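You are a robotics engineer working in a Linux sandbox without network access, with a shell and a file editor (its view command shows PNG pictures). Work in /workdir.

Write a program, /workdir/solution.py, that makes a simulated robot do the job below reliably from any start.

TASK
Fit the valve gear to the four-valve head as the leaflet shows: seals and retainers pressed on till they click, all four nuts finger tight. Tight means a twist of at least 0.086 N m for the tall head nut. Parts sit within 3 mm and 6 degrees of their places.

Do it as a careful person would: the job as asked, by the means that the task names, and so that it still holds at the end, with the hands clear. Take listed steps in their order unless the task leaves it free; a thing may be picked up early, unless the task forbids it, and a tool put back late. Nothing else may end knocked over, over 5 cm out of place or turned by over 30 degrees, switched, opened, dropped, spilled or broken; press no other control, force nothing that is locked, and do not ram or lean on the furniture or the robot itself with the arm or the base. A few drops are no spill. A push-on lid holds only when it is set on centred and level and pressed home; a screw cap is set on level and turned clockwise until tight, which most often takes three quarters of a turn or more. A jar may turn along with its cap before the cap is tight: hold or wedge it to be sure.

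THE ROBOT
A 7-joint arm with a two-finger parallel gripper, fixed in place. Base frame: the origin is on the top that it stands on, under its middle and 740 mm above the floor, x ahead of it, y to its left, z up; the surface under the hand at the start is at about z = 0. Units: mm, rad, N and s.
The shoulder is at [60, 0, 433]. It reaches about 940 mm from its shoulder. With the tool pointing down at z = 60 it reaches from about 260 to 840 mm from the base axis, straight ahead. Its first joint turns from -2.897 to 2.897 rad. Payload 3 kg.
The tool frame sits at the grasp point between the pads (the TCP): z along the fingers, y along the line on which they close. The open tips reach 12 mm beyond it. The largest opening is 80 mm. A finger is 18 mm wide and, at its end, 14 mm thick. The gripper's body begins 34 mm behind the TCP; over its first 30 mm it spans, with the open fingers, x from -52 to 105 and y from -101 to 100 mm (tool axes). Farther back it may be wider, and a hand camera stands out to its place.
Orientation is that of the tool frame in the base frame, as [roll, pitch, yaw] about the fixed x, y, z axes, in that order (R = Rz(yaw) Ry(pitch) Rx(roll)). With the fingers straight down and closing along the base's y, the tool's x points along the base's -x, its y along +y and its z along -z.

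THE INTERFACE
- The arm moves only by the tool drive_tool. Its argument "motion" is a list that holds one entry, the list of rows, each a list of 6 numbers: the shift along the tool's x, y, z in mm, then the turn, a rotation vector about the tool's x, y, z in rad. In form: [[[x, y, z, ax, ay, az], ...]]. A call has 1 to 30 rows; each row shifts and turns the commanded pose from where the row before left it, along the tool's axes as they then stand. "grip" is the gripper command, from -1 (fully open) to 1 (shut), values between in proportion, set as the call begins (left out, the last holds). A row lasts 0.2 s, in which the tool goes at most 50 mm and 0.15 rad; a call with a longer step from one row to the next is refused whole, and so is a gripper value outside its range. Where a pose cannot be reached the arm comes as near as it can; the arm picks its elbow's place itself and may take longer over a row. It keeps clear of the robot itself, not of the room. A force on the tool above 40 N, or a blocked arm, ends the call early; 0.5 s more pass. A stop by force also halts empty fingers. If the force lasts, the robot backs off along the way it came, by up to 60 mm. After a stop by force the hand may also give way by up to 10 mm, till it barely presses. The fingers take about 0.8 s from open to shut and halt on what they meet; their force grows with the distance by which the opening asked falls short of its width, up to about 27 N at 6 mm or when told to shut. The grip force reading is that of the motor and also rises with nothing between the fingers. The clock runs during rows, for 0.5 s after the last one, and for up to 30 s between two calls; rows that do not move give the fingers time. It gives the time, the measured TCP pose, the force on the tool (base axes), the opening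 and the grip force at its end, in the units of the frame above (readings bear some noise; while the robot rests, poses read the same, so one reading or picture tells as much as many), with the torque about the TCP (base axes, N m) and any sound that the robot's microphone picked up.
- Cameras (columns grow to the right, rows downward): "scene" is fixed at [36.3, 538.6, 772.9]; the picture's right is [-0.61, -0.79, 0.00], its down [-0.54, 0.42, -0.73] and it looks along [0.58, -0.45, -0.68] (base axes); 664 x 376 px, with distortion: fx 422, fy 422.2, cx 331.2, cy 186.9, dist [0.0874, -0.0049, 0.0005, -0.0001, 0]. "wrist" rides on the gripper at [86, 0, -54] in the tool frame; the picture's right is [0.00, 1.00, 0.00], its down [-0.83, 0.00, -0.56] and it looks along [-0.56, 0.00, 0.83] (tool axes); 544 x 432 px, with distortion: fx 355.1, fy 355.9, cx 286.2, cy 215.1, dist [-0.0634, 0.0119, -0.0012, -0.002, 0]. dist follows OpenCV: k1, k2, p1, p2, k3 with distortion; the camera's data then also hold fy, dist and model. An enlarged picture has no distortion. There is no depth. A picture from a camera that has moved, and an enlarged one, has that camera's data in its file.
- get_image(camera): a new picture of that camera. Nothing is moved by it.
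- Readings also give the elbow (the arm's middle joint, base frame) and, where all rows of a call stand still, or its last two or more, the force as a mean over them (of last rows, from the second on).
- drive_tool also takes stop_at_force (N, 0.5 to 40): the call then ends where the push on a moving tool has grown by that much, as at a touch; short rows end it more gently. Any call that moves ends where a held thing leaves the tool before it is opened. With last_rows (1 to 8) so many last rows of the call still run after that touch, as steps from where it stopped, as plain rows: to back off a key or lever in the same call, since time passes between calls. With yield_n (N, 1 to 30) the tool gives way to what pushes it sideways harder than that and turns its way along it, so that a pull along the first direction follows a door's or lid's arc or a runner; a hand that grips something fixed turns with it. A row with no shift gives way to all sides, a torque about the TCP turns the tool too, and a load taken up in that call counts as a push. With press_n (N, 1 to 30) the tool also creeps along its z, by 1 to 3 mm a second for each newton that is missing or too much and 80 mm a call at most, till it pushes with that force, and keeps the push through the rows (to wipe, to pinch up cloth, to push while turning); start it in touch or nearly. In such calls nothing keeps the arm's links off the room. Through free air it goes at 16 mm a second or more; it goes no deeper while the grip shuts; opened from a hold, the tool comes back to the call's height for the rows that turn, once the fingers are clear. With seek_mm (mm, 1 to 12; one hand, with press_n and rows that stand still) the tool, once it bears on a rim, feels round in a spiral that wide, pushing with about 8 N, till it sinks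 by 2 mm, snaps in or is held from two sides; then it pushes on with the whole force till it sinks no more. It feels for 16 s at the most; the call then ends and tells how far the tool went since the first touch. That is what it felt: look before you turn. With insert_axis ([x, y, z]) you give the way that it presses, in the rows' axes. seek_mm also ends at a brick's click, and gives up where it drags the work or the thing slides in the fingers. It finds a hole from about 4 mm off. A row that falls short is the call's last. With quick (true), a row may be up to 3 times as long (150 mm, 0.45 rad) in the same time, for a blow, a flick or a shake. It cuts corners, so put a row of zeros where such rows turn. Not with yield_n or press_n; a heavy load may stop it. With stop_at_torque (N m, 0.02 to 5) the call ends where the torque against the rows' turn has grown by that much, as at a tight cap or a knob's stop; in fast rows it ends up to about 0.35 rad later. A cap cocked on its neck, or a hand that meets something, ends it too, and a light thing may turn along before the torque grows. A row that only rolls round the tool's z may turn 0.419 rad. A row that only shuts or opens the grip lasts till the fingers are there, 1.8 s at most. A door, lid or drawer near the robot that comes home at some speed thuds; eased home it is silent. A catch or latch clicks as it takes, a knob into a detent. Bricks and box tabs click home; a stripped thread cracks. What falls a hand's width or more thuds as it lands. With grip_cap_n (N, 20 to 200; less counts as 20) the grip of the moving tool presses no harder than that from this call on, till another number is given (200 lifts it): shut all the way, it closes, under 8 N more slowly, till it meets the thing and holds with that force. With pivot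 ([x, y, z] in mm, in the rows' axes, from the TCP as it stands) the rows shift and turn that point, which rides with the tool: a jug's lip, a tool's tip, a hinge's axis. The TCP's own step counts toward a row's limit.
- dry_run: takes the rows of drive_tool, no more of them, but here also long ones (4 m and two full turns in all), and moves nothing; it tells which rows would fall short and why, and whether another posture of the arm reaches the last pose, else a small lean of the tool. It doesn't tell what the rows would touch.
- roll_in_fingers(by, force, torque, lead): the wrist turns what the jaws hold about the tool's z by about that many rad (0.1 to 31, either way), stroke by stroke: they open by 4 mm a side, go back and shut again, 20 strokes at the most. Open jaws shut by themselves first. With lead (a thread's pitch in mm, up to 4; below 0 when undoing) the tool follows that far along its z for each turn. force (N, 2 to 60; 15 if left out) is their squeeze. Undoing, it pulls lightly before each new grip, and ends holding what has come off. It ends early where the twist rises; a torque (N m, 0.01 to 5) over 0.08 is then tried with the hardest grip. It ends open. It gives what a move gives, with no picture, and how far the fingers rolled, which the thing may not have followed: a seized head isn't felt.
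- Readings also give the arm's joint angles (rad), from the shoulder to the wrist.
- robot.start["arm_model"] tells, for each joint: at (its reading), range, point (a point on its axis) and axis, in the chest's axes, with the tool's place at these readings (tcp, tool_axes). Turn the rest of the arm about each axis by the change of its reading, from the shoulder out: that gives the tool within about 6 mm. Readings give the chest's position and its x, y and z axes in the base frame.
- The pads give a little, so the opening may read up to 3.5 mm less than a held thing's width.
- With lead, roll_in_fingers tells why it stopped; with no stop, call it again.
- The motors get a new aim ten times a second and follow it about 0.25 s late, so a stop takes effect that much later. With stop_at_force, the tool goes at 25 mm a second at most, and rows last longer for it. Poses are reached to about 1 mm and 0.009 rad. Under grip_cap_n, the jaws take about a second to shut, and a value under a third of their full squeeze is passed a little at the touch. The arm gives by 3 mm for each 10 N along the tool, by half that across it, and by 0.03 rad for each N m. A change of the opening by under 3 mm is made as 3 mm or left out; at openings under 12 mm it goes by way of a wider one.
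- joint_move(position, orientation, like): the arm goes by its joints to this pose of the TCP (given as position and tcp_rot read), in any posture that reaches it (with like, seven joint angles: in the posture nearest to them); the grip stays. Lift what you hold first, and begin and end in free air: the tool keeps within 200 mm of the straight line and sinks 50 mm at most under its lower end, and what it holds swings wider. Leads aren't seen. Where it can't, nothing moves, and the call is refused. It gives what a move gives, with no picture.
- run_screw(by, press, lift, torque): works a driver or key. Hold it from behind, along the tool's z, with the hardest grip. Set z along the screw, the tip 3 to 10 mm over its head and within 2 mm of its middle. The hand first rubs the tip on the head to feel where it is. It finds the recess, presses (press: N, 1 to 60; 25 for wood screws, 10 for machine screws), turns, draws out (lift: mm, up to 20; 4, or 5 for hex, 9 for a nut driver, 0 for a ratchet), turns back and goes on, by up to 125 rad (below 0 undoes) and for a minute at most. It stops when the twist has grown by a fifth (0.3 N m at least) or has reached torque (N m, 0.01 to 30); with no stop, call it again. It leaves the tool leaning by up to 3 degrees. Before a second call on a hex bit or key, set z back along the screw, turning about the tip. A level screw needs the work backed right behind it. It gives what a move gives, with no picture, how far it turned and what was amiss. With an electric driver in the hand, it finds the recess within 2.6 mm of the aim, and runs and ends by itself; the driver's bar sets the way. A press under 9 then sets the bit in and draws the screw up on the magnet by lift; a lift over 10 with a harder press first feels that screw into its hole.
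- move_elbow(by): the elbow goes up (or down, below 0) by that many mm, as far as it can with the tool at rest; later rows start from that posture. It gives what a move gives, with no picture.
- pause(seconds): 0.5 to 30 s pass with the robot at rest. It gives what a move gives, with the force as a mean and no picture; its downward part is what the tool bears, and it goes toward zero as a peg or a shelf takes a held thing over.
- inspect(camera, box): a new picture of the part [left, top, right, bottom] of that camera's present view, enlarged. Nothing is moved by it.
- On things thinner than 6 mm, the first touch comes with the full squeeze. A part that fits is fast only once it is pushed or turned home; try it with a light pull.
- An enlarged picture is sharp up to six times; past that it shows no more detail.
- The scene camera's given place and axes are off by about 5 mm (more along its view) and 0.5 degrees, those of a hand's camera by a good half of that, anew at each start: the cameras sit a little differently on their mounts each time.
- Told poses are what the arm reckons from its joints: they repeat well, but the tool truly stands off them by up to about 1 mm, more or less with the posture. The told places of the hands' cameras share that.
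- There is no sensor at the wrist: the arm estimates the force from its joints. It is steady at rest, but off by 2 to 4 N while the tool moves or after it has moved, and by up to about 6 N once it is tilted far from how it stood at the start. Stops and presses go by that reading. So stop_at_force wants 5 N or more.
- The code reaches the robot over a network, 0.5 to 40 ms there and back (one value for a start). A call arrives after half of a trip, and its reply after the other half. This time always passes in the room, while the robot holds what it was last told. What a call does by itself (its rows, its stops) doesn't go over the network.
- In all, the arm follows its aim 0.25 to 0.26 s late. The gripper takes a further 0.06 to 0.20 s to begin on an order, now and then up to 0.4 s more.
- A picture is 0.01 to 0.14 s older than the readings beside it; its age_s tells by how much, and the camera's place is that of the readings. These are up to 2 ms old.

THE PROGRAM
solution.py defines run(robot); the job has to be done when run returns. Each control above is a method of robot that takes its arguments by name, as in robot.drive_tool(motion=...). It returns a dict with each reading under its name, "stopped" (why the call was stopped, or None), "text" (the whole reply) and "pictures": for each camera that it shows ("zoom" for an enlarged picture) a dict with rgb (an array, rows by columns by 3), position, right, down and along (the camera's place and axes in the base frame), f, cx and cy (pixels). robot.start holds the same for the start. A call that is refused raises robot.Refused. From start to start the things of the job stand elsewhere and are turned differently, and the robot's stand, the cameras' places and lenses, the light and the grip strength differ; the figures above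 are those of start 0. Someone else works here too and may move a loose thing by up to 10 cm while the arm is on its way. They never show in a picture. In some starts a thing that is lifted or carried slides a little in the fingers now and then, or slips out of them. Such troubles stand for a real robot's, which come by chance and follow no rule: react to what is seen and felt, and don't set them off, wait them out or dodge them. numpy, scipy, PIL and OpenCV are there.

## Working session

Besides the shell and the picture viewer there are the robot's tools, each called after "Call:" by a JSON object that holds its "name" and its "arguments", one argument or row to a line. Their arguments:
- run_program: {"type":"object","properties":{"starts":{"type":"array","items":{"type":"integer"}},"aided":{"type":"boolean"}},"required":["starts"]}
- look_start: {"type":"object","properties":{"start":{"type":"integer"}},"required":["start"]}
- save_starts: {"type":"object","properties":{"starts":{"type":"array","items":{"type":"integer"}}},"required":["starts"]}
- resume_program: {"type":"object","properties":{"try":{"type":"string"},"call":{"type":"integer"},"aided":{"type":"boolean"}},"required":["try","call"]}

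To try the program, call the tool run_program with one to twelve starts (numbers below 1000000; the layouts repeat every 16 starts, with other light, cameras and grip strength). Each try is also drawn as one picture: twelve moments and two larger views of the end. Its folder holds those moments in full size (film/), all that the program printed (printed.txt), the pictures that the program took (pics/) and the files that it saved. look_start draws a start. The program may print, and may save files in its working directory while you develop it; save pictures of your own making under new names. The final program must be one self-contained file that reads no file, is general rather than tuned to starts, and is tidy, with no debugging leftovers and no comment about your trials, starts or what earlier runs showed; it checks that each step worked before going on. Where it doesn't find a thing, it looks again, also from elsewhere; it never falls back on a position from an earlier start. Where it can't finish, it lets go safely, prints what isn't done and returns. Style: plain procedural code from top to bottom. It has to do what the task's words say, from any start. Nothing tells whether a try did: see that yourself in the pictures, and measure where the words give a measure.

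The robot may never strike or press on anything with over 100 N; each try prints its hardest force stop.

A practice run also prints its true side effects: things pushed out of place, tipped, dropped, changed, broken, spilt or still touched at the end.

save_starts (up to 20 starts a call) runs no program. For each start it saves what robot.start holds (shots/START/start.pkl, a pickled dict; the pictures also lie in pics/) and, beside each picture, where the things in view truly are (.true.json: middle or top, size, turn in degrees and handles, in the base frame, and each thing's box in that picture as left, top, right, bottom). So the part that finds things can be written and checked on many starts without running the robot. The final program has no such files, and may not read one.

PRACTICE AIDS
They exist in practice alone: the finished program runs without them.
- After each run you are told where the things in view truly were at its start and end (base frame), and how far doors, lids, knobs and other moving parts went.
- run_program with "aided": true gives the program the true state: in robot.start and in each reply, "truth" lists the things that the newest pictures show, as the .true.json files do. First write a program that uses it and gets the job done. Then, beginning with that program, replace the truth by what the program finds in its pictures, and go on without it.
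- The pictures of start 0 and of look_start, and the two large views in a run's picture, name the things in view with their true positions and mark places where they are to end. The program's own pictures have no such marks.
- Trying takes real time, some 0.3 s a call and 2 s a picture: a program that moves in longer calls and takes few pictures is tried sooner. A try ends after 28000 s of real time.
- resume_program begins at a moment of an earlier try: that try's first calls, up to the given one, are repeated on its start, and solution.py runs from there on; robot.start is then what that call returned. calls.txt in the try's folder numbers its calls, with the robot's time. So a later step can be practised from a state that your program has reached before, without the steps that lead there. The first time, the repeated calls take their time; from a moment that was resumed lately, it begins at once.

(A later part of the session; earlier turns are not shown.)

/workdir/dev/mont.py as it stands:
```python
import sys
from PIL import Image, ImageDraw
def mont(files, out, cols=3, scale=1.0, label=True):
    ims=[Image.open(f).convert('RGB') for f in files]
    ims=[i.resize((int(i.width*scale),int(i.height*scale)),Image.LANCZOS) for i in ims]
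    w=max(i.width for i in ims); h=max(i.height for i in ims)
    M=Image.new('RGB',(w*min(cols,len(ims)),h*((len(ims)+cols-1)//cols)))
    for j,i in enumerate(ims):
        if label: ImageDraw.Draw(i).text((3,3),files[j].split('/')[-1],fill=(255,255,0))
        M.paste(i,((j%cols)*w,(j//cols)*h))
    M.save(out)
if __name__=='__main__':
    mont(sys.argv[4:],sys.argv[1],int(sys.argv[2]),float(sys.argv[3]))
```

```bash
cd /workdir && cat src/10_shapes.py src/20_vision.py
```

```text
"""Fit the valve gear to the four-valve head: seals, springs, retainers, camshaft, dowels, carrier, nuts.

Everything is located by matching edge models to the hand camera's pictures. Lengths are in mm, angles in rad,
poses are 4 x 4 matrices in the base frame unless said otherwise.
"""
import cv2
import numpy as np
from scipy.spatial.transform import Rotation

S = {}


# ---------------------------------------------------------------- poses

def pose(p=(0, 0, 0), R=np.eye(3)):
    T = np.eye(4)
    T[:3, :3], T[:3, 3] = R, p
    return T


def shift(x=0.0, y=0.0, z=0.0):
    return pose((x, y, z))


def spin(axis, angle):
    return pose(R=Rotation.from_euler(axis, angle).as_matrix())


def twist(vector):
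    return Rotation.from_rotvec(vector).as_matrix()


def rotvec(R):
    return Rotation.from_matrix(R).as_rotvec()


def inverse(T):
    return np.linalg.inv(T)


def apply(T, P):
    return np.asarray(P, float) @ T[:3, :3].T + T[:3, 3]


def unit(v):
    return v / (np.linalg.norm(v, axis=-1, keepdims=True) + 1e-12)


def angle(a, b):
    return float(np.arccos(np.clip(unit(np.asarray(a, float)) @ unit(np.asarray(b, float)), -1, 1)))


def apart(A, B):
    return float(np.linalg.norm(A[:3, 3] - B[:3, 3]))


def facing(p, heading, tilt=0.0):
    """Tool pose with the fingers down and the camera looking along the heading; a positive tilt raises the camera."""
    return pose(p) @ spin('z', heading) @ spin('y', np.pi + tilt)


# ---------------------------------------------------------------- edge models

def loft(lo, hi, rims=(1, 1), sides=True, T=np.eye(4)):
    """A convex solid between two like polygons: its edges (ends, face normals, sharpness), face planes and corners."""
    lo, hi = apply(T, lo), apply(T, hi)
    mid = (lo.mean(0) + hi.mean(0)) / 2
    lo2, hi2 = np.roll(lo, -1, 0), np.roll(hi, -1, 0)
    side = unit(np.cross(hi2 - lo, hi - lo2))
    side *= np.sign(np.sum(side * (lo + hi2 - 2 * mid), 1))[:, None]
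    up = unit(np.cross(lo - lo.mean(0), lo2 - lo.mean(0)).sum(0))
    up = np.tile(up * np.sign(up @ (hi.mean(0) - mid)), (len(lo), 1))
    before = np.roll(side, 1, 0)
    sharp = np.sum(side * before, 1) < 0.7
    groups = [(lo, lo2, side, -up, sharp | True), (hi, hi2, side, up, sharp | True), (lo, hi, side, before, sharp)]
    edges = [np.c_[g] for g, wanted in zip(groups, (*rims, sides)) if wanted]
    normals = np.r_[side, -up[:1], up[:1]]
    planes = np.c_[normals, np.sum(normals * np.r_[lo, lo[:1], hi[:1]], 1)]
    return np.concatenate(edges + [np.zeros((0, 13))]), planes, np.r_[lo, hi]


def level(outline, z):
    return np.c_[outline, np.full(len(outline), float(z))]


def circle(r, at=(0, 0), n=32):
    a = np.arange(n) * 2 * np.pi / n
    return np.c_[at[0] + r * np.cos(a), at[1] + r * np.sin(a)]


def rounded(a, b, r):
    t = np.linspace(0, np.pi / 2, 7)
    return np.concatenate([np.c_[sx * (a - r) + r * np.cos(t + k * np.pi / 2), sy * (b - r) + r * np.sin(t + k * np.pi / 2)]
                           for k, (sx, sy) in enumerate([(1, 1), (-1, 1), (-1, -1), (1, -1)])])


def prism(outline, z0, z1, **kw):
    return loft(level(outline, z0), level(outline, z1), **kw)


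def cone(r0, z0, r1, z1, at=(0, 0), n=32, **kw):
    return loft(level(circle(r0, at, n), z0), level(circle(r1, at, n), z1), **kw)


def rod(r, z0, z1, at=(0, 0), n=32, **kw):
    return cone(r, z0, r, z1, at, n, **kw)


def block(x0, x1, y0, y1, z0, z1, **kw):
    return prism([(x0, y0), (x1, y0), (x1, y1), (x0, y1)], z0, z1, **kw)


def lathe(*profile):
    return [cone(r0, z0, r1, z1, rims=(k == 0 or profile[k - 1][1] == z0, 1))
            for k, ((r0, z0), (r1, z1)) in enumerate(zip(profile, profile[1:])) if z1 > z0]


def line(points, normal, closed=False, T=np.eye(4)):
    """An edge on a face, such as the rim of a hole."""
    P = apply(T, points)
    a, b = (P, np.roll(P, -1, 0)) if closed else (P[:-1], P[1:])
    n = np.tile(T[:3, :3] @ normal, (len(a), 1))
    return np.c_[a, b, n, n, np.ones(len(a))], None, None


def ring(r, z, side=1, at=(0, 0)):
    return line(level(circle(r, at), z), (0, 0, side), True)


def model(pieces, step=1.0):
    E = np.concatenate([p[0] for p in pieces])
    count = np.maximum(1, np.round(np.linalg.norm(E[:, 3:6] - E[:, :3], axis=1) / step)).astype(int)
    i = np.repeat(np.arange(len(E)), count)
    t = (np.concatenate([np.arange(c) for c in count]) + 0.5) / count[i]
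    E, span = E[i], (E[:, 3:6] - E[:, :3])[i]
    return dict(P=E[:, :3] + span * t[:, None], D=span / count[i, None], N1=E[:, 6:9], N2=E[:, 9:12], sharp=E[:, 12] > 0,
                solids=[p[1:] for p in pieces if p[1] is not None])


def placed(solids, T):
    """The solids (planes, corners) of a model at a pose."""
    out = []
    for planes, corners in solids:
        n = planes[:, :3] @ T[:3, :3].T
        out.append((np.c_[n, planes[:, 3] + n @ T[:3, 3]], apply(T, corners)))
    return out


STEMS = [(33, 15), (33, -15), (-33, 15), (-33, -15)]
STUDS = [(23, 44), (-23, -44), (23, -44), (-23, 44)]
BOARD_TOP, BEARING_TOP, STEM_TOP, STUD_TOP = 12.0, 89.0, 110.0, 121.0


def head_model():
    """The head on its plate: x points to the dark port, the camshaft's gear belongs at -y."""
    out = [block(-87, 87, -79, 79, 12, 21.5, rims=(0, 1), sides=False),
           prism(rounded(56, 68, 16), 21.5, 66, rims=(0, 0), sides=False),
           line(level(rounded(56, 68, 16), 70.65), (0, 0, 1), True),
           line(level(rounded(52.2, 64.2, 12.5), 70.65), (0, 0, 1), True)]
    for s in (-1, 1):
        out += [rod(15, 50, 70, rims=(0, 0), sides=False, T=shift(z=44) @ spin('y', s * np.pi / 2)),
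                block(-13, 13, s * 36, s * 52, 66, 77, rims=(0, 0), sides=False)]
    for at in STEMS:
        out += [ring(12.5, 66, at=at), rod(8, 66, 69, at, rims=(0, 1)), rod(5, 69, 76, at, rims=(0, 1)),
                rod(2.45, 76, 109, at, rims=(0, 0)), cone(2.45, 109, 1.65, STEM_TOP, at, rims=(0, 1))]
    for at in STUDS:
        sx, sy = np.sign(at)
        out += [rod(3.75, BEARING_TOP, 119.55, at, rims=(sx != sy, 0)), cone(3.75, 119.55, 2.77, STUD_TOP, at, rims=(0, 1)),
                block(sx * 13.1, sx * 32, sy * 36, sy * 52, 66, BEARING_TOP, rims=(0, 1), sides=False),
                ring(4.2, 21.5, at=(sx * 78, sy * 70))]
    return model(out + [ring(6.1, BEARING_TOP, at=at) for at in STUDS[:2]])


def camshaft_model(lobed=True):
    """The shaft lies along y with the gear at -y; the lobes' noses point up and outwards."""
    along = spin('x', -np.pi / 2)
    back, nose = np.linspace(0.88, 2 * np.pi - 0.88, 17), np.linspace(-0.88, 0.88, 6)
    lobe = np.r_[np.c_[11 * np.cos(back), 11 * np.sin(back)], np.c_[9.6 + 4.9 * np.cos(nose), 4.9 * np.sin(nose)]]
    out = [rod(7.95, -54, 38.3, rims=(0, 0), T=along), rod(17, -59, -53.9, T=along)]
    for s in (-1, 1):
        out += [rod(12.85, s * 38.3, s * 49.7, T=along), rod(15.1, s * 32.25, s * 35.3, T=along),
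                prism(lobe if lobed else circle(11), s * 4.9, s * 17.1, T=along @ spin('z', s * 0.9 - np.pi / 2))]
    return model(out)


def carrier_model():
    """The origin is in the middle of the face that sits on the bearings."""
    out = [block(-8.55, 8.55, -27.7, 27.7, 23.8, 39, rims=(0, 1)), block(-8.5, 8.5, -37.3, 37.3, 18, 23.8, rims=(0, 1))]
    for s in (-1, 1):
        fork = [(s * 9, -8.7), (s * 30, -19.15), (s * 30, 19.15), (s * 9, 8.7)]
        out += [block(-32, 32, s * 35.9, s * 52, 0, 22.9), prism(fork, 23, 28.7, rims=(0, 0), sides=False),
                line(level(fork[:2], 28.7), (0, 0, 1)), line(level(fork[2:], 28.7), (0, 0, 1))]
    for at in STEMS:
        out += [rod(4.55, 28.7, 31.8, at, n=6, rims=(0, 1)), rod(2.2, 31.8, 34.2, at, n=16, rims=(0, 1))]
    return model(out + [ring(4.5, 22.9, at=at) for at in STUDS])


def pads_model(gap):
    """The edges of the finger pads that the hand camera sees, in the tool frame."""
    out = []
    for s in (-1, 1):
        T = shift(y=s * gap / 2) @ np.diag([1.0, s, 1, 1])
        out += [line([(8.77, 0.5, -5.4), (8.77, 8.9, -5.4)], (1, 0, -1), T=T),
                line([(8.77, 9.42, -4.7), (8.77, 9.47, 8)], (1, 0, 0), T=T),
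                line(level([(8.77, 0), (2.22, 0), (0, 1.55), (-2.22, 0), (-8.77, 0), (-8.77, 7.9)], -5.4), (0, 0, -1), T=T),
                line([(8.77, 0, -5.4), (8.77, 0, 1.15), (8.77, 1.55, 3.37), (8.77, 0, 5.6), (8.77, 0, 8)], (1, 0, 0), T=T),
                line([(7.3, 1, 10.96), (7.3, 8.4, 10.96)], (1, 0, 1), T=T),
                line([(8.77, 14.34, -3.9), (8.77, 14.18, 8)], (1, 0, 0), T=T)]
    return model(out, 0.5)


MODELS = dict(
    head=head_model(), camshaft=camshaft_model(), shaft=camshaft_model(False), carrier=carrier_model(),
    seal=model(lathe((6.5, -6), (6.5, 1), (5.2, 2.8), (5.2, 3.45), (5.6, 3.45), (5.6, 4.2), (5, 4.2), (5, 5.35), (4.4, 6))
               + [ring(2.72, 6), ring(5.2, -6, -1)], 0.6),
    spring=model([rod(11.2, -15.6, 15.6), ring(8.2, 15.6), ring(8.2, -15.6, -1)], 0.8),
    retainer=model(lathe((7, -6), (7.8, -5.2), (7.8, -3), (11, -3), (11, 0.5), (6.5, 1.25), (6.5, 6))
                   + [ring(2.72, 6), ring(3.57, -6, -1)], 0.6),
    dowel=model(lathe((5.5, -8), (6, -7.45), (6, 7.45), (5.5, 8)) + [ring(4.7, 8), ring(4.7, -8, -1)], 0.6),
    nut=model([rod(8.15, -8, -6.45), rod(7.5, -6.45, 8, n=6, rims=(0, 1)), ring(4.3, 8), ring(4.3, -8, -1)], 0.6))


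# ---------------------------------------------------------------- matching models to pictures

def project(pic, P):
    c = (np.atleast_2d(P) - pic['T'][:3, 3]) @ pic['T'][:3, :3]
    return c[:, :2] / np.maximum(c[:, 2:], 1) * pic['f'] + pic['c'], c[:, 2]


def sight(pic, uv):
    uv = np.atleast_2d(uv)
    return unit(np.c_[(uv - pic['c']) / pic['f'], np.ones(len(uv))] @ pic['T'][:3, :3].T)


def at_height(pic, uv, z):
    d, eye = sight(pic, uv), pic['T'][:3, 3]
    return eye + d * ((z - eye[2]) / d[:, 2])[:, None]


def hidden(P, eye, solids, slack=0.12):
    out = np.zeros(len(P), bool)
    rays = unit(P - eye)
    for planes, corners in solids:
        corners = unit(corners - eye)
        middle = unit(corners.mean(0))
        spread = (corners @ middle).min()
        i = np.flatnonzero(~out & ((rays @ middle >= spread) | (spread < 0.1)))
        if len(i):
            a, b = P[i] @ planes[:, :3].T - planes[:, 3] + slack, planes[:, :3] @ eye - planes[:, 3] + slack
            t = a / (a - b + 1e-12)
            out[i] = np.maximum(np.where(a > b, t, 0).max(1), 0) < np.minimum(np.where(a < b, t, 1).min(1), 1)
    return out


def showing(M, T, pic):
    """Indices of the model's edge points that this picture should show."""
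    eye = apply(inverse(T), pic['T'][:3, 3])
    d = eye - M['P']
    f1, f2 = np.sum(M['N1'] * d, 1) > 0, np.sum(M['N2'] * d, 1) > 0
    i = np.flatnonzero(np.where(M['sharp'], f1 | f2, f1 != f2))
    uv, z = project(pic, apply(T, M['P'][i]))
    i = i[np.all((uv > 3) & (uv < np.array(pic['rgb'].shape[1::-1]) - 4), 1) & (z > 20)]
    i = i[~hidden(M['P'][i], eye, M['solids'])]
    return i[~hidden(apply(T, M['P'][i]), pic['T'][:3, 3], pic['screens'])]


def outline(M, T, pic):
    """The edge points that show: place, pixel, normal in the picture, length in mm and pixels per mm."""
    i = showing(M, T, pic)
    X = apply(T, M['P'][i])
    uv, z = project(pic, X)
    t = project(pic, X + M['D'][i] @ T[:3, :3].T * 0.01)[0] - uv
    scale = pic['f'] / np.maximum(z, 1)
    return X, uv, unit(t[:, ::-1] * (1, -1)), np.linalg.norm(t, axis=1) * 100 / scale, scale


def sample(image, uv):
    uv = uv.astype(np.float32)
    return cv2.remap(image, uv[..., 0], uv[..., 1], cv2.INTER_LINEAR, borderMode=cv2.BORDER_REPLICATE)


def snap(pic, uv, n, reach):
    """Offset along each normal to the likeliest edge within reach (pixels), and how clear that edge is."""
    step = max(reach / 7, 0.5)
    k = np.arange(-12, 13) * step
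    side = n[:, None, ::-1] * (1, -1) * max(step, 1.0)
    grid = uv[:, None] + n[:, None] * k[:, None]
    key = ('blurred', round(step * 0.8))
    if key not in pic:
        pic[key] = cv2.GaussianBlur(pic['rgb'].astype(np.float32), (0, 0), max(key[1], 0.7))
    a, b, c = (sample(pic[key], grid + side * s) for s in (-1, 0, 1))
    m = (a + b + c) / 3
    across = np.linalg.norm(m[:, 2:] - m[:, :-2], axis=2)
    along = np.linalg.norm(a - c, axis=2)[:, 1:-1] * min(step, 1.0)
    g = (np.maximum(across - along, 0) / (m[:, 1:-1].mean(2) + 25) / min(step, 1.0))[:, 1:-1]
    peak = (across[:, 1:-1] >= across[:, 2:]) & (across[:, 1:-1] >= across[:, :-2])
    clear = peak * g ** 2 / (g ** 2 + 0.07 ** 2)
    j = (clear * (g + 1e-6) ** 0.25 * np.exp(-(k[2:-2] / reach) ** 2)).argmax(1)
    r = np.arange(len(j))
    left, top, right = across[r, j], across[r, j + 1], across[r, j + 2]
    return k[j + 2] + step * np.clip(0.5 * (left - right) / (left - 2 * top + right - 1e-9), -0.5, 0.5), clear[r, j]


def fit(M, T, pics, reaches, loose=(20, 20, 20, 1, 1, 1), axes=np.eye(3)):
    """Pull the pose onto the pictures' edges. loose: how freely it may shift and turn along the given axes."""
    total, prior = np.zeros(6), 1 / np.array(loose, float) ** 2
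    for reach in reaches:
        terms = []
        for pic in pics:
            X, uv, n, length, scale = outline(M, T, pic)
            if len(X) >= 5:
                span = max(reach * np.median(scale), 1.5)
                off, clear = snap(pic, uv, n, span)
                g = np.c_[n, -np.sum(n * (uv - pic['c']), 1) / pic['f']] @ pic['T'][:3, :3].T
                terms.append((np.c_[g @ axes, np.cross(X - T[:3, 3], g) @ axes], off / scale, 0.45 * span / scale,
                              clear * length / (0.2 ** 2 + (1.5 / scale) ** 2 + (0.5 * reach) ** 2)))
        if not terms:
            break
        J, e, tolerance, weight = map(np.concatenate, zip(*terms))
        d = np.zeros(6)
        for soft in (2, 1.4, 1, 1):
            w = weight / (1 + ((e - J @ d) / tolerance / soft) ** 2) ** 2
            d = np.linalg.solve(J.T * w @ J + np.diag(prior), J.T * w @ e - prior * total)
        total += d
        T = pose(T[:3, 3] + axes @ d[:3], twist(axes @ d[3:]) @ T[:3, :3])
    return T


def agreement(M, T, pics, tolerance=0.25):
    """Length of model edge that the pictures confirm, and the length that they should show."""
    found = total = 0.0
    for pic in pics:
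        X, uv, n, length, scale = outline(M, T, pic)
        if len(X) >= 5:
            span = max(tolerance * np.median(scale), 1.0)
            off, clear = snap(pic, uv, n, span * 1.5)
            found += np.sum(length * clear * np.exp(-0.5 * (off / span) ** 2))
            total += length.sum()
    return found, total + 1e-6


def grain(pic, shrink):
    """Edge directions (as doubled angles) of the picture, shrunk by that factor."""
    key = ('grain', shrink)
    if key not in pic:
        image = cv2.resize(pic['rgb'].astype(np.float32), None, fx=1 / shrink, fy=1 / shrink, interpolation=cv2.INTER_AREA)
        image = cv2.GaussianBlur(np.log(image + 25), (0, 0), 0.7)
        gx, gy = cv2.Sobel(image, -1, 1, 0, scale=0.25), cv2.Sobel(image, -1, 0, 1, scale=0.25)
        xx, yy, xy = (gx * gx).sum(2), (gy * gy).sum(2), (gx * gy).sum(2)
        pic[key] = np.dstack([xx - yy, 2 * xy]) / (xx + yy + 0.12 ** 2)[..., None]
    return pic[key]


def slide(M, T, pic, radius, density=2.0):
    """The best level shift of this pose within the radius, by matching edge directions, with its worth."""
    X, uv, n, length, scale = outline(M, T, pic)
    if len(X) < 10:
        return -1e9, T
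    k = max(1.0, round(np.median(scale) / density * 2) / 2)
    q = (uv + 0.5) / k - 0.5
    r = int(radius * np.median(scale) / k) + 1
    lo = np.floor(q.min(0)).astype(int)
    size = np.ceil(q.max(0)).astype(int) - lo + 2
    stamp = np.zeros((size[1], size[0], 2), np.float32)
    i = np.round(q - lo).astype(int)
    np.add.at(stamp, (i[:, 1], i[:, 0]), np.c_[n[:, 0] ** 2 - n[:, 1] ** 2, 2 * n[:, 0] * n[:, 1]] * length[:, None])
    area = cv2.warpAffine(grain(pic, k), np.float32([[1, 0, r - lo[0]], [0, 1, r - lo[1]]]), tuple(map(int, size + 2 * r)),
                          flags=cv2.INTER_NEAREST)
    _, best, _, at = cv2.minMaxLoc(cv2.matchTemplate(area, stamp, cv2.TM_CCORR))
    moved = project(pic, T[:3, 3])[0] + (np.array(at) - r) * k
    return best - 0.25 * length.sum(), pose(at_height(pic, moved, T[2, 3])[0], T[:3, :3])


def search(M, guesses, pics, radius, reaches, keep=4, density=2.0, **kw):
    """The pose that the pictures bear out best: its worth, the confirmed share of its edges and the pose."""
    ranked = sorted((slide(M, T, pics[0], radius, density) for T in guesses), key=lambda c: -c[0])
    out = []
    for _, T in ranked[:keep]:
        T = fit(M, slide(M, T, pics[0], radius / 2, density)[1], pics, reaches, **kw)
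        found, total = agreement(M, T, pics, reaches[-1])
        out.append((found - 0.4 * total, found / total, T))
    return max(out, key=lambda c: c[0])
```

```bash
cd /workdir && cat src/30_robot.py exp/dbg.py mk.sh mont.sh
```

```text
# ---------------------------------------------------------------- the robot

def note(reply):
    if 'position' in reply and 'tcp_rot' in reply:
        S['tool'] = pose(reply['position'], Rotation.from_euler('xyz', reply['tcp_rot']).as_matrix())
        S['joints'], S['gap'] = np.array(reply['joint angles'], float), reply['finger_gap']
        S['force'] = np.array(reply['force'], float)
    return reply


def told_camera(picture):
    axes = np.c_[picture['right'], picture['down'], picture['along']]
    return pose(picture['position'], Rotation.from_matrix(axes).as_matrix())


def begin(robot):
    start = note(robot.start)
    arm, chest = start['arm_model'], np.array(start['chest position'], float)
    S.update(robot=robot, aim=S['tool'], lens=start['pictures']['wrist'], held=None)
    S['mount'] = S['camera'] = inverse(S['tool']) @ told_camera(S['lens'])
    S['arm'] = dict(at=np.array(arm['at']), range=np.array(arm['range']), point=np.array(arm['point']) + chest,
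                    axis=unit(np.array(arm['axis'], float)), tcp=np.array(arm['tcp']) + chest,
                    R=Rotation.from_matrix(np.array(arm['tool_axes']).T).as_matrix())


def forward(Q):
    """For each set of joint angles: the tool's place and axes, and each joint's place and axis."""
    arm, Q = S['arm'], np.atleast_2d(Q)
    R, t, points, axes = np.tile(np.eye(3), (len(Q), 1, 1)), np.zeros((len(Q), 3)), [], []
    for j in range(7):
        points.append(R @ arm['point'][j] + t)
        axes.append(R @ arm['axis'][j])
        R = R @ twist(np.outer(Q[:, j] - arm['at'][j], arm['axis'][j]))
        t = points[-1] - R @ arm['point'][j]
    return R @ arm['tcp'] + t, R @ arm['R'], np.stack(points, 1), np.stack(axes, 1)


def postures(tools, Q=None, rounds=40):
    """Joint angles for each tool pose, and whether they reach it."""
    tools = np.reshape(tools, (-1, 4, 4))
    p, R = tools[:, :3, 3], tools[:, :3, :3]
    lo, hi = S['arm']['range'].T + [[0.08], [-0.08]]
    if Q is None:
        Q = np.tile([0, 0.5, 0, 2.1, 0, 0.7, 0], (len(p), 1))
        Q[:, 0] = np.arctan2(p[:, 1], p[:, 0] - 60)
        Q[:, 6] = (Q[:, 0] - np.arctan2(-R[:, 0, 1], R[:, 1, 1]) + 1.25 * np.pi) % (2 * np.pi) - 1.25 * np.pi
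    Q = np.clip(np.broadcast_to(Q, (len(p), 7)), lo, hi)
    for _ in range(rounds):
        t, T, points, axes = forward(Q)
        e = np.c_[(p - t) / 300, rotvec(R @ T.transpose(0, 2, 1))]
        J = np.concatenate([np.cross(axes, t[:, None] - points) / 300, axes], 2).transpose(0, 2, 1)
        J2 = J * (np.where((Q <= lo) | (Q >= hi), 0.05, 1) * [1, 1, 0.15, 1, 1, 1, 1])[:, None]
        J2 = J2.transpose(0, 2, 1)
        d = (J2 @ np.linalg.solve(J @ J2 + 3e-4 * np.eye(6), e[..., None]))[..., 0]
        Q = np.clip(Q + d / np.maximum(1, np.abs(d).max(1) / 0.35)[:, None], lo, hi)
    return Q, np.linalg.norm(e, axis=1) < 3e-3


def between(A, B, step, turn):
    """Poses on the straight way from A to B, with B as the last."""
    w = rotvec(A[:3, :3].T @ B[:3, :3])
    n = int(max(1, np.ceil(apart(A, B) / step), np.ceil(np.linalg.norm(w) / turn)))
    return [pose(A[:3, 3] + (B[:3, 3] - A[:3, 3]) * k / n, A[:3, :3] @ twist(w * k / n)) for k in range(1, n + 1)]


def drive(*goals, step=40.0, turn=0.14, gap=None, **options):
    """Move the tool through the goals; the reply of the last call comes back."""
    way = [S['aim']]
    for goal in goals:
        way += between(way[-1], goal, step, turn)
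    moves = [inverse(A) @ B for A, B in zip(way, way[1:])]
    rows = [[float(v) for v in (*D[:3, 3], *rotvec(D[:3, :3]))] for D in moves]
    if gap is not None:
        options['grip'] = float(1 - np.clip(gap, 0, 80) / 40)
    for i in range(0, len(rows), 30):
        reply = note(S['robot'].drive_tool(motion=[rows[i:i + 30]], **options))
        if reply['stopped']:
            break
    S['aim'] = S['tool'] if reply['stopped'] or 'press_n' in options or 'yield_n' in options else way[-1]
    return reply


def settle(goal, within=0.35, tries=4, **options):
    """Go to a pose. The joints stick, so a level miss is taken out by a short nudge past the goal."""
    reply = drive(goal, **options)
    for k in range(tries):
        miss = (goal[:3, 3] - S['tool'][:3, 3]) * (1, 1, 0)
        if reply['stopped'] or not within < np.linalg.norm(miss) < 3:
            break
        nudge = pose(unit(miss) * (0.5 + 0.15 * k)) @ goal
        reply = drive(nudge, nudge, goal)
    return reply


def jaws(gap):
    return drive(S['aim'], gap=gap)


def swing(goal, joints):
    orientation = Rotation.from_matrix(goal[:3, :3]).as_euler('xyz')
    reply = note(S['robot'].joint_move(position=goal[:3, 3].tolist(), orientation=orientation.tolist(), like=joints.tolist()))
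    S['aim'] = S['tool'] if reply['stopped'] else goal
    return reply


def hand_solids(gap):
    """The fingers and the hand's body, in the tool frame."""
    pad = [(-8.77, -5.4), (8.77, -5.4), (8.77, 9), (5.8, 12), (-5.8, 12), (-8.77, 9)]
    out = [block(-25, 25, -101, 101, -104, -34)]
    for s in (-1, 1):
        y = s * gap / 2
        out += [loft(*([(x, y + s * d, z) for x, z in pad] for d in (0, 14.3))),
                loft(*([(-10.5, y + s * a, z), (10.5, y + s * a, z), (10.5, y + s * b, z), (-10.5, y + s * b, z)]
                       for a, b, z in ((8, 15, -5.4), (11.6, 26.3, -23)))),
                block(-10.5, 10.5, y + s * 11.6, y + s * 26.3, -34, -23)]
    return [piece[1:] for piece in out]


def pixel(point):
    """Where the hand camera's present view has this point, and its pixels per mm there."""
    lens, c = S['lens'], apply(inverse(S['tool'] @ S['camera']), point)
    xy = c[:2] / max(c[2], 1)
    r2 = min(xy @ xy, 1.5)
    xy = xy * (1 + lens['dist'][0] * r2 + lens['dist'][1] * r2 ** 2)
    return xy * (lens['f'], lens['fy']) + (lens['cx'], lens['cy']), lens['f'] / max(c[2], 1)


def enlarge(uv, zoom):
    """A picture of a part of the hand camera's view."""
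    whole = np.array(S['lens']['rgb'].shape[1::-1], float)
    corner = np.clip(np.asarray(uv) - whole / zoom / 2, 0, whole - whole / zoom)
    reply = S['robot'].inspect(camera='wrist', box=[int(v) for v in (*corner, *(corner + whole / zoom))])
    picture = reply['pictures']['zoom']
    tool = told_camera(picture) @ inverse(S['mount'])
    return dict(rgb=picture['rgb'], f=picture['f'], c=np.array([picture['cx'], picture['cy']]), T=tool @ S['camera'],
                tool=tool, screens=placed(hand_solids(S['gap']), tool))


def photo(point, span):
    """A picture that covers about this many mm around the point."""
    uv, scale = pixel(point)
    return enlarge(uv, np.clip(S['lens']['rgb'].shape[0] / (span * scale), 1.02, 6))


def calibrate():
    """Find where the hand camera truly sits, from its view of the open finger pads."""
    pics = [enlarge(pixel(apply(S['tool'], (0, s * 44, 0)))[0], 3.6) for s in (-1, 1)]
    pics = [{**pic, 'T': S['camera'], 'screens': []} for pic in pics]
    _, share, T = search(pads_model(80), [shift(z=z) for z in np.arange(-9, 10, 1.5)], pics, 12,
                         [1.5, 1, 0.7, 0.4, 0.25, 0.15, 0.15], keep=13, density=4, loose=(5, 5, 5, 0.02, 0.02, 0.02))
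    if share > 0.6:
        S['camera'] = pose((-0.2, 0.15, 0.25), twist((-0.0011, -0.0012, -0.0025))) @ inverse(T) @ S['camera']
    return share > 0.6


def viewpoint(target, heading, tilt, distance):
    """The tool pose from which the camera looks at the target from that far."""
    T = facing(target, heading, tilt)
    return T @ pose(-S['camera'][:3, 3] - S['camera'][:3, 2] * distance)


import pickle, time
np.set_printoptions(precision=2, suppress=True, linewidth=170)
def vec(T): return np.r_[T[:3,3], np.degrees(rotvec(T[:3,:3]))]
def brief(r, tag=''):
    print(tag, 't%.1f' % r['t'], 'p', np.array(r['position']), 'F', np.array(r['force']), 'M', r['wrist_torque'], 'gap', r['finger_gap'], 'gf', r['gripper_force'], 'STOP %s' % r['stopped'] if r['stopped'] else '',
          {k: v for k, v in r.items() if k not in ('t','position','force','wrist_torque','finger_gap','gripper_force','stopped','pictures','text','truth','arm_model','tcp_rot','joint angles','elbow','chest position','chest axes','stops so far','mean force',"joints allow a turn about the tool's z of")} or '')
    return r
def drawn(pic, items=()):
    im = pic['rgb'].copy()
    for M, T in items:
        for u, v in outline(M, T, pic)[1][::2]:
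            cv2.circle(im, (int(u*16), int(v*16)), 12, (255,0,255), -1, cv2.LINE_AA, 4)
    return im
def save(name, pic, items=()):
    S['n'] = S.get('n', 0) + 1
    cv2.imwrite('d%02d_%s.jpg' % (S['n'], name), drawn(pic, items)[..., ::-1])
    pickle.dump(({k: v for k, v in pic.items() if isinstance(k, str)}, [T for M, T in items]), open('d%02d_%s.pkl' % (S['n'], name), 'wb'))
def dump(name='state'):
    pickle.dump({k: v for k, v in S.items() if k not in ('robot', 'maps')}, open(name + '.pkl', 'wb'))
def restore(robot, path):
    S.update(pickle.load(open(path, 'rb'))); S['robot'] = robot; note(robot.start); S['n'] = 0
def jgo(T):
    Q, ok = postures(T); r = swing(T, Q[0]); return r
def headfit(tag='head'):
    pic = photo(apply(S['head'], (0, 0, 85)), 190)
    pic['screens'] += S.get('extra', [])
    s, f, T = search(MODELS['head'], [S['head']], [pic], 4, [1, .6, .4, .3, .3], keep=1, loose=(3, 3, 1, .005, .005, .01))
    print(tag, vec(T), round(f, 2)); S['head'] = T; save(tag, pic, [(MODELS['head'], T)]); return T
def setup(robot, x, y, a):
    begin(robot); S['head'] = pose((x, y, .7)) @ spin('z', a)
    rad = np.arctan2(y, x - 60)
    jgo(viewpoint((x, y, 75), rad, 0.3, 260))
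    print('cal', calibrate(), vec(inverse(S['mount']) @ S['camera']))
    headfit()
def look(kind, T, heading, dist=150, tilt=0.0, flat=True):
    jgo(viewpoint(T[:3, 3], heading, tilt, dist))
    pic = photo(T[:3, 3], 50 if kind not in ('camshaft', 'carrier') else 150)
    s, f, T = search(MODELS[kind], [T], [pic], 5, [1, .7, .5, .3, .2, .2], keep=1, density=4, loose=(3, 3, .5, .003, .003, .003) if flat else (3, 3, .5, .1, .1, .1))
    print('look', kind, vec(T), round(f, 2)); save(kind, pic, [(MODELS[kind], T)]); return T
def inhand(kind, G, span=45):
    pic = photo((S['tool'] @ G)[:3, 3], span); tool = pic['tool']
    T = fit(MODELS[kind], tool @ G, [pic], [1.5, 1, .7, .5, .3, .2, .2], (.7, .5, 2, .02, .1, .02), tool[:3, :3])
    G2 = inverse(tool) @ T
    print('inhand', kind, G[:3, 3], '->', G2[:3, 3], np.degrees(rotvec(G2[:3, :3] @ G[:3, :3].T)), round(np.divide(*agreement(MODELS[kind], T, [pic], .2)), 2)); save('in_' + kind, pic, [(MODELS[kind], T)])
    return G2
def grab(kind, T, heading, tips, width, ask=0, tilt=0.0, at=None, lift=30):
    """tips: height of the finger tips over the part's origin"""
    p = T[:3, 3] if at is None else apply(T, at)
    grasp = facing(p + (0, 0, tips + 12), heading, tilt)
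    drive(shift(z=60) @ grasp, gap=width + 10); settle(shift(z=0) @ grasp, step=15)
    print('miss', vec(inverse(grasp) @ S['tool']))
    G = inverse(S['tool']) @ T
    brief(jaws(ask), 'shut'); brief(drive(shift(z=lift) @ grasp, step=15), 'lift')
    return G
def over(G, at, z, heading):
    R = facing((0, 0, 0), heading)[:3, :3]
    return pose(apply(S['head'], (*at, z)) - R @ G[:3, 3], R)
def creep(G, at, zs, heading, force=25):
    for z in zs:
        r = brief(drive(over(G, at, z, heading), step=3, stop_at_force=force), 'z%.1f' % z); print('    at', apply(inverse(S['head']), (S['tool'] @ G)[:3, 3]))
        if r['stopped']: break
def high(z=200):
    drive(pose((*S['aim'][:2, 3], z), S['aim'][:3, :3]))
#!/bin/bash
cd /workdir
if [ "$1" = final ]; then cat src/*.py > solution.py; else cat src/*.py exp/dbg.py exp/$1.py > solution.py; fi
python3 -c "import solution" && wc -l solution.py
#!/bin/bash
# mont.sh RUNDIR cols scale [glob]
cd /workdir; python3 dev/mont.py /tmp/m.png $2 $3 runs/$1/${4:-d*.jpg}
```

```bash
cd /workdir && cat exp/e3.py exp/e2.py exp/e1.py; cat dev/nv.py dev/board.py dev/t_fix.py dev/base.py; ls runs data shots 2>/dev/null | head -120
```

```text
def run(robot):
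    restore(robot, '/workdir/runs/009_start0/state.pkl'); high(220); h = np.pi / 2; at = (33, 15)
    T = look('spring', pose((555, 153, 29.7)), -np.pi / 2, 200)
    G = grab('spring', T, -np.pi / 2, 3, 23); G[1, 3] = 0; G = inhand('spring', G, 60)
    high(190); jgo(over(G, at, 160, h)); headfit()
    settle(over(G, at, 130, h)); print('miss', vec(inverse(S['aim']) @ S['tool']))
    creep(G, at, (110, 100, 92, 88, 86, 84, 83, 82, 81), h, 10)
    brief(jaws(29), 'open'); high(170)
    save('after', photo(apply(S['head'], (33, 15, 85)), 70), [(MODELS['spring'], S['head'] @ shift(33, 15, 83))])
    high(220)
    T = look('retainer', pose((796, 48, 18.7)), 0, 200)
    G = grab('retainer', T, 0, -3.5, 22); G[1, 3] = 0; G = inhand('retainer', G)
    high(190); jgo(over(G, at, 150, h)); headfit(); G = inhand('retainer', G)
    settle(over(G, at, 119, h)); print('miss', vec(inverse(S['aim']) @ S['tool']))
    creep(G, at, (114, 111, 108, 106, 104, 103, 102, 101, 100, 98, 96, 94), h, 25)
    G = inhand('retainer', G)
    brief(jaws(28), 'open'); high(170)
    save('after', photo(apply(S['head'], (33, 15, 100)), 60), [(MODELS['retainer'], S['head'] @ shift(33, 15, 103))])
    high(220); dump('ret')
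    T = look('camshaft', pose((402.7, 43.8, 33.6)) @ spin('z', np.radians(172)) @ spin('x', .03), -np.pi / 2, 240, flat=False)
    hd = np.arctan2(T[1, 1], T[0, 1])
    for nm, at, tips, w in (('mid', (0, 0, 0), -5, 26), ('gear', (0, -60.5, 0), -7, 38)):
        G = grab('camshaft', T, hd, tips, w, at=at, lift=20)
        for k in range(2):
            pic = photo((S['tool'] @ G)[:3, 3], 130); tool = pic['tool']
            s, f, T2 = search(MODELS['camshaft'], [tool @ G @ pose(at) @ spin('x', a) @ pose(-np.array(at)) for a in (0, -.05, -.1, -.15, -.2)], [pic], 2, [1.5, 1, .7, .5, .3], keep=5, loose=(2, 2, 2, .2, .2, .2))
            print(nm, 'inhand', vec(inverse(tool @ G) @ T2), round(f, 2)); save(nm, pic, [(MODELS['camshaft'], T2)])
            brief(robot.pause(seconds=3), 'wait')
        brief(drive(shift(z=-20) @ S['aim'], step=5)); jaws(w + 8); high(150)
        T = look('camshaft', T, -np.pi / 2, 240, flat=False)
    dump()
def run(robot):
    begin(robot)
    for P,h in (((507,-5,200),np.pi/2),((420,300,200),0.3)):
        A = facing(P, h); jgo(A); drive(shift(z=10)@A, A)
        for ax in (0, 1):
            out = []
            for d in [0.25]*10 + [-0.25]*14 + [0.25]*4:
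                v = np.zeros(3); v[ax] = d
                drive(pose(v) @ S['aim']); out.append(np.r_[(S['aim']-A)[ax,3], (S['tool']-A)[:3,3]])
            print('axis', ax); print(np.array(out).T)
        rng = np.random.default_rng(1)
        for k in range(4):
            B = pose(rng.normal(size=3)*20) @ A; drive(B); e=[(S['tool']-B)[:3,3]]
            for z in range(1,7):
                drive(shift(z=-4*z) @ B, step=4); e.append((S['tool']-S['aim'])[:3,3])
            print('descent'); print(np.array(e).T)
def run(robot):
    setup(robot, 540, 10, np.pi)
    T = look('seal', pose((436, 132, 18.7)), 0.0)
    H = S['head']
    grasp = facing(T[:3, 3] + (0, 0, -6 + 2.5 + 12), 0.0)
    brief(drive(shift(z=15) @ grasp, gap=24), 'pre')
    print('miss', vec(inverse(S['aim']) @ S['tool']))
    brief(drive(grasp, step=10), 'down'); print('miss', vec(inverse(grasp) @ S['tool']))
    settle(grasp); print('miss', vec(inverse(grasp) @ S['tool']))
    G = inverse(S['tool']) @ T; G[1, 3] = 0
    brief(jaws(0), 'shut')
    brief(drive(shift(z=30) @ grasp), 'lift')
    G = inhand('seal', G)
    above = facing(apply(H, (33, 15, 150)), np.pi / 2)
    drive(shift(z=125) @ grasp, above)
    headfit(); G = inhand('seal', G); H = S['head']
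    def at(z):
        p = apply(H, (33, 15, z)); R = above[:3, :3]
        return pose(p - R @ G[:3, 3], R)
    drive(at(121)); print('miss', vec(inverse(at(121)) @ S['tool']))
    for k in range(4):
        settle(at(119), tries=1) if k == 0 else drive(pose(S['aim'][:3, 3] + at(119)[:3, 3] - S['tool'][:3, 3], S['aim'][:3, :3]))
        print('miss', vec(inverse(at(119)) @ S['tool']))
    dump('above')
    for z in (113, 108, 104, 100, 92, 85, 81, 79, 77, 76, 75, 74, 73):
        dz = at(z)[2, 3] - S['aim'][2, 3]
        r = brief(drive(shift(z=dz) @ S['aim'], step=3, stop_at_force=25), 'z%d' % z); print('   seal at', apply(inverse(H), (S['tool'] @ G)[:3, 3]))
        if r['stopped']: break
    print(r['text'])
    G = inhand('seal', G)
    brief(jaws(18), 'open'); brief(drive(shift(z=50) @ S['aim']), 'up')
    save('after', photo(apply(H, (33, 15, 80)), 50), [(MODELS['seal'], H @ shift(33, 15, 75))])
    dump()
"""dev helpers on top of the final program's own code"""
import sys, glob, pickle, time
sys.path.insert(0,'/workdir/dev')
from showpk import sheet
for f in sorted(glob.glob('/workdir/src/*.py')): exec(compile(open(f).read(),f,'exec'))
exec(open('/workdir/exp/dbg.py').read())
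CAL=pickle.load(open('/workdir/data/cal.pkl','rb'))
GAUGE=pose((-0.2, 0.15, 0.25), twist((-0.0011, -0.0012, -0.0025)))
def load(i): return pickle.load(open(f'/workdir/data/s{i}.pkl','rb'))
def cp(i,s):
    p=s['pic']; rgb=p['rgb']
    if 'dist' in p:
        K=np.array([[p['f'],0,p['cx']],[0,p['fy'],p['cy']],[0,0,1]]); K2=K.copy(); K2[1,1]=p['f']
        rgb=cv2.undistort(rgb,K,np.array(p['dist']),None,K2)
    tool=told_camera(p)@inverse(CAL[i]['mount'])
    return dict(rgb=rgb,f=p['f'],c=np.array([p['cx'],p['cy']]),T=tool@GAUGE@CAL[i]['true'],tool=tool,screens=placed(hand_solids(s['r']['finger_gap']),tool))
HEADS={0:(540,10,180),1:(440,310,180),2:(540,210,180),3:(440,260,180),4:(260,-440,90),5:(490,210,180),6:(495,-127.3,135),7:(210,-440,90),8:(490,260,180),9:(495,-127.3,135),10:(544.5,176.8,45),11:(461,-233.5,135),12:(459.6,-162.6,135),13:(490,210,180),14:(440,210,180),15:(490,260,180)}
def headpose(i): x,y,a=HEADS[i]; return pose((x,y,.65))@spin('z',np.radians(a))
def mosaic(pics,F,xs,ys,z):
    X,Y=np.meshgrid(xs,ys); P=apply(F,np.c_[X.ravel(),Y.ravel(),np.full(X.size,float(z))]); out=np.zeros((*X.shape,3),np.uint8); best=np.zeros(X.shape)
    for p in pics:
        uv,d=project(p,P); h,w=p['rgb'].shape[:2]
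        ok=(uv[:,0]>0)&(uv[:,0]<w-1)&(uv[:,1]>0)&(uv[:,1]<h-1)&(d>50)
        ok[ok]=~hidden(P[ok],p['T'][:3,3],p['screens'],-4)
        q=(ok/(np.linalg.norm(P-p['T'][:3,3],axis=1))).reshape(X.shape)
        im=sample(p['rgb'],uv.reshape(*X.shape,2)); m=q>best; out[m]=im[m]; best[m]=q[m]
    return out
def tri(rays):
    A=sum(np.eye(3)-np.outer(d,d) for o,d in rays); b=sum((np.eye(3)-np.outer(d,d))@o for o,d in rays)
    P=np.linalg.solve(A,b); return P,[round(float(np.linalg.norm(np.cross(P-o,d))),2) for o,d in rays]
def rectify(pic, xs, ys, z, frame=np.eye(4)):
    X, Y = np.meshgrid(xs, ys)
    P = np.c_[X.ravel(), Y.ravel(), np.full(X.size, float(z))] @ frame[:3, :3].T + frame[:3, 3]
    uv = proj(pic, P).astype(np.float32)
    d = P - pic['position']; a = d @ pic['along']
    h, w = pic['rgb'].shape[:2]
    ok = (a > 0.6 * np.linalg.norm(d, axis=1)) & (uv[:, 0] > 0) & (uv[:, 0] < w - 1) & (uv[:, 1] > 0) & (uv[:, 1] < h - 1)
    return cv2.remap(pic['rgb'], uv[:, 0].reshape(X.shape), uv[:, 1].reshape(X.shape), cv2.INTER_LINEAR), ok.reshape(X.shape)
def find_board(pics):
    xs, ys = np.arange(-200, 1100, 5.), np.arange(-1000, 1000, 5.)
    wood = np.zeros((len(ys), len(xs)), np.float32); red = wood.copy(); n = wood + 1e-3
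    for pic in pics:
        im, ok = rectify(pic, xs, ys, 14)
        r, g, b = np.log(cv2.GaussianBlur(im, (3, 3), 0).astype(np.float32) + 8).transpose(2, 0, 1)
        y = g - b - np.median((g - b)[ok]); c = r - g - np.median((r - g)[ok])
        wood += ok * np.where((y > 0.14) & (c > 0.03) & (c < 0.35), 1, -0.5)
        red += ok * ((c > 0.25) & (y < 0.14)); n += ok
    wood /= n; red /= n
    X, Y = np.meshgrid(np.arange(-90, 91) * 5., np.arange(-90, 91) * 5.)
    best = (-1e9,)
    for a in np.radians(np.arange(0, 180, 2.5)):
        u, v = np.abs(X * np.cos(a) + Y * np.sin(a)), np.abs(Y * np.cos(a) - X * np.sin(a))
        plate = (u < 90) & (v < 90)
        k = np.where((u < 355) & (v < 143), 1., 0) - 1.0 * ((u < 385) & (v < 173)) * ((u > 360) | (v > 148))
        s = cv2.filter2D(wood, -1, (k * ~plate).astype(np.float32), borderType=cv2.BORDER_CONSTANT) + 3 * cv2.filter2D(red, -1, plate.astype(np.float32), borderType=cv2.BORDER_CONSTANT)
        i, j = np.unravel_index(s.argmax(), s.shape)
        if s[i, j] > best[0]: best = (float(s[i, j]), xs[j], ys[i], a)
    return best
from nv import *
def refine(make,p,obs,reaches,posefree=(1e-3,)*6):
    names=list(p)
    for reach in reaches:
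        M=make(p); dP=[(make({**p,n:p[n]+1e-5})['P']-M['P'])/1e-5 for n in names]
        H=np.eye(len(names))*1e-3; b=np.zeros(len(names)); back=[]
        for o in obs:
            T,pics=o; L=[]
            for pic in pics:
                i=showing(M,T,pic)
                if len(i)<5: continue
                X,uv,n,length,scale=outline(M,T,pic); span=max(reach*np.median(scale),1.5); off,clear=snap(pic,uv,n,span)
                g=np.c_[n,-np.sum(n*(uv-pic['c']),1)/pic['f']]@pic['T'][:3,:3].T
                L.append((np.stack([np.sum((g@T[:3,:3])*d[i],1) for d in dP],1),np.c_[g,np.cross(X-T[:3,3],g)],off/scale,clear*length/(1+(off/span/.7)**2)**2))
            Js,Jp,e,w=map(np.concatenate,zip(*L))
            A=np.linalg.inv(Jp.T*w@Jp+np.diag(1/np.array(posefree)**2)); B=Jp.T*w@Js; c=Jp.T*w@e
            H+=Js.T*w@Js-B.T@A@B; b+=Js.T*w@e-B.T@A@c; back.append((A,B,c))
        d=np.linalg.solve(H,b)
        for n,v in zip(names,d): p[n]+=v
        for o,(A,B,c) in zip(obs,back):
            x=A@(c-B@d); o[0]=pose(o[0][:3,3]+x[:3],twist(x[3:])@o[0][:3,:3])
    print(' '.join('%s=%.2f(%.2f)'%(n,p[n],s) for n,s in zip(names,np.sqrt(np.diag(np.linalg.inv(H))))))
def board(p):
    o=[block(-p['x'],p['x'],p['y0'],p['y1'],0,12,rims=(0,1),sides=False)]
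    for x in(p['p0'],p['p1']):
        for y in(p['q0'],p['q1']): o.append(block(x-p['pw'],x+p['pw'],y-p['pl'],y+p['pl'],12,p['pz'],rims=(0,1)))
    for s in(-1,1):
        o+=[block(s*p['c0'],s*p['c1'],-p['cl'],p['cl'],12,p['cz'],rims=(0,1)),block(-p['dl'],p['dl'],s*p['d0'],s*p['d1'],12,p['cz'],rims=(0,1))]
    o.append(line([(-400,p['ty'],0),(400,p['ty'],0)],(0,0,1)))
    return model(o,2.3171)
def ped(p): return model([block(p['x0'],p['x1'],-p['y'],p['y'],p['z0'],p['z1'])],3.1171)
def leaf(p):
    F=shift(z=p['z'])@spin('x',p['t'])
    return model([line([(-p['w'],0,0),(p['w'],0,0),(p['w'],p['h'],0),(-p['w'],p['h'],0)],(0,0,1),True,F)],3.1171)
D={i:load(i) for i in (0,4,10,12)}
PI={i:[cp(i,d[k]) for k in d if (k.startswith('sv') and '_' in k) or k.startswith('head')] for i,d in D.items()}
for i in D:
    for p in PI[i]: p['screens']=p['screens']+placed(MODELS['head']['solids'],headpose(i))
pb=dict(x=349,y0=-149.5,y1=129,p0=138,p1=162,q0=-9,q1=79,pw=2.6,pl=5,pz=24,c0=88,c1=98,cl=25,d0=80,d1=90,dl=29,cz=20,ty=-200)
refine(board,pb,[[headpose(i),PI[i]] for i in D],[3,2,1.5,1,.7,.5],(.05,.05,1e-3,1e-5,1e-5,1e-4))
sv=lambda i,k:cp(i,D[i][k])
r=lambda p,u,v:(p['T'][:3,3],sight(p,(u,v))[0])
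a=mosaic([sv(0,'sv0_0'),sv(0,'sv0_1')],np.eye(4),np.arange(0,250.),np.arange(250,-250.,-1),100)
b=mosaic(PI[12],np.eye(4),np.arange(0,250.),np.arange(250,-250.,-1),100)
c=mosaic(PI[4],np.eye(4),np.arange(-50,200.),np.arange(250,-250.,-1),100)
e=mosaic(PI[10],np.eye(4),np.arange(0,250.),np.arange(250,-250.,-1),100)
sc=[(str(i),cv2.resize(D[i]['start']['pictures']['scene']['rgb'][:200,230:480],None,fx=2,fy=2)) for i in(4,10)]
sheet([('0',np.hstack([a,b])),('4',np.hstack([c,e]))]+sc,'/tmp/m.png',4)
import numpy as np, cv2, pickle, time
from scipy.spatial.transform import Rotation as Rot

S = {}
def rot(r): return Rot.from_euler('xyz', r['tcp_rot']).as_matrix()
def note(r):
    if 'position' in r and 'tcp_rot' in r:
        S['p'] = np.array(r['position'], float); S['R'] = rot(r); S['r'] = r
    return r
def down(yaw, tilt=0.0):
    """tool x points along -(cos yaw, sin yaw); tilt turns about tool y"""
    R = Rot.from_euler('z', yaw).as_matrix() @ np.diag([-1., 1, -1])
    return R @ Rot.from_euler('y', tilt).as_matrix()
def rows_to(p0, R0, p, R, step=45, turn=0.14):
    w = Rot.from_matrix(R0.T @ R).as_rotvec()
    n = int(max(1, np.ceil(np.linalg.norm(p - p0) / step), np.ceil(np.linalg.norm(w) / turn)))
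    out = []
    for i in range(n):
        Ri = R0 @ Rot.from_rotvec(w * i / n).as_matrix()
        out.append([*map(float, Ri.T @ (p - p0) / n), *map(float, w / n)])
    return out
def go(robot, p, R=None, step=45, **kw):
    R = S['R'] if R is None else R
    rows = rows_to(S['p'], S['R'], np.array(p, float), R, step)
    for i in range(0, len(rows), 30):
        r = note(robot.drive_tool(motion=[rows[i:i + 30]], **kw))
        if r['stopped']: break
    return r
def brief(r):
    return {k: v for k, v in r.items() if k not in ('pictures', 'text', 'truth', 'arm_model')}
def keep(name, r):
    with open(name + '.pkl', 'wb') as f: pickle.dump(r, f)
CAM = np.array([86., 0, -54]); ALONG = np.array([-0.5608, 0, 0.8279])
def view_pose(target, yaw, tilt, dist):
    R = down(yaw, tilt)
    return np.array(target, float) - R @ (CAM + ALONG * dist), R
def proj(pic, P):
    d = np.atleast_2d(P) - pic['position']
    z = d @ pic['along']; x = d @ pic['right'] / z; y = d @ pic['down'] / z
    if 'dist' in pic:
        k1, k2, p1, p2, k3 = pic['dist']; r2 = x * x + y * y
        g = 1 + k1 * r2 + k2 * r2 * r2 + k3 * r2 ** 3
        x, y = x * g + 2 * p1 * x * y + p2 * (r2 + 2 * x * x), y * g + p1 * (r2 + 2 * y * y) + 2 * p2 * x * y
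    return np.c_[pic['f'] * x + pic['cx'], pic.get('fy', pic['f']) * y + pic['cy']]
def zoom(robot, u, v, k, camera='wrist'):
    W, H = (544, 432) if camera == 'wrist' else (664, 376)
    w, h = W / k, H / k
    l = min(max(u - w / 2, 0), W - w); t = min(max(v - h / 2, 0), H - h)
    return robot.inspect(camera=camera, box=[int(l), int(t), int(l + w), int(t + h)])
data:
cal.pkl
cam.pkl
head.pkl
parts.pkl
s0.pkl
s1.pkl
s10.pkl
s11.pkl
s12.pkl
s13.pkl
s14.pkl
s15.pkl
s2.pkl
s3.pkl
s4.pkl
s5.pkl
s6.pkl
s7.pkl
s8.pkl
s9.pkl

runs:
002_start1
003_start0
004_start0
005_start0
006_start0
007_start0
007_start1
007_start2
007_start3
008_start10
008_start11
008_start12
008_start13
008_start14
008_start15
008_start4
008_start5
008_start6
008_start7
008_start8
008_start9
009_start0
010_start0
011_start0

shots:
0
1
10
11
12
13
14
15
2
3
4
5
6
7
8
9
```

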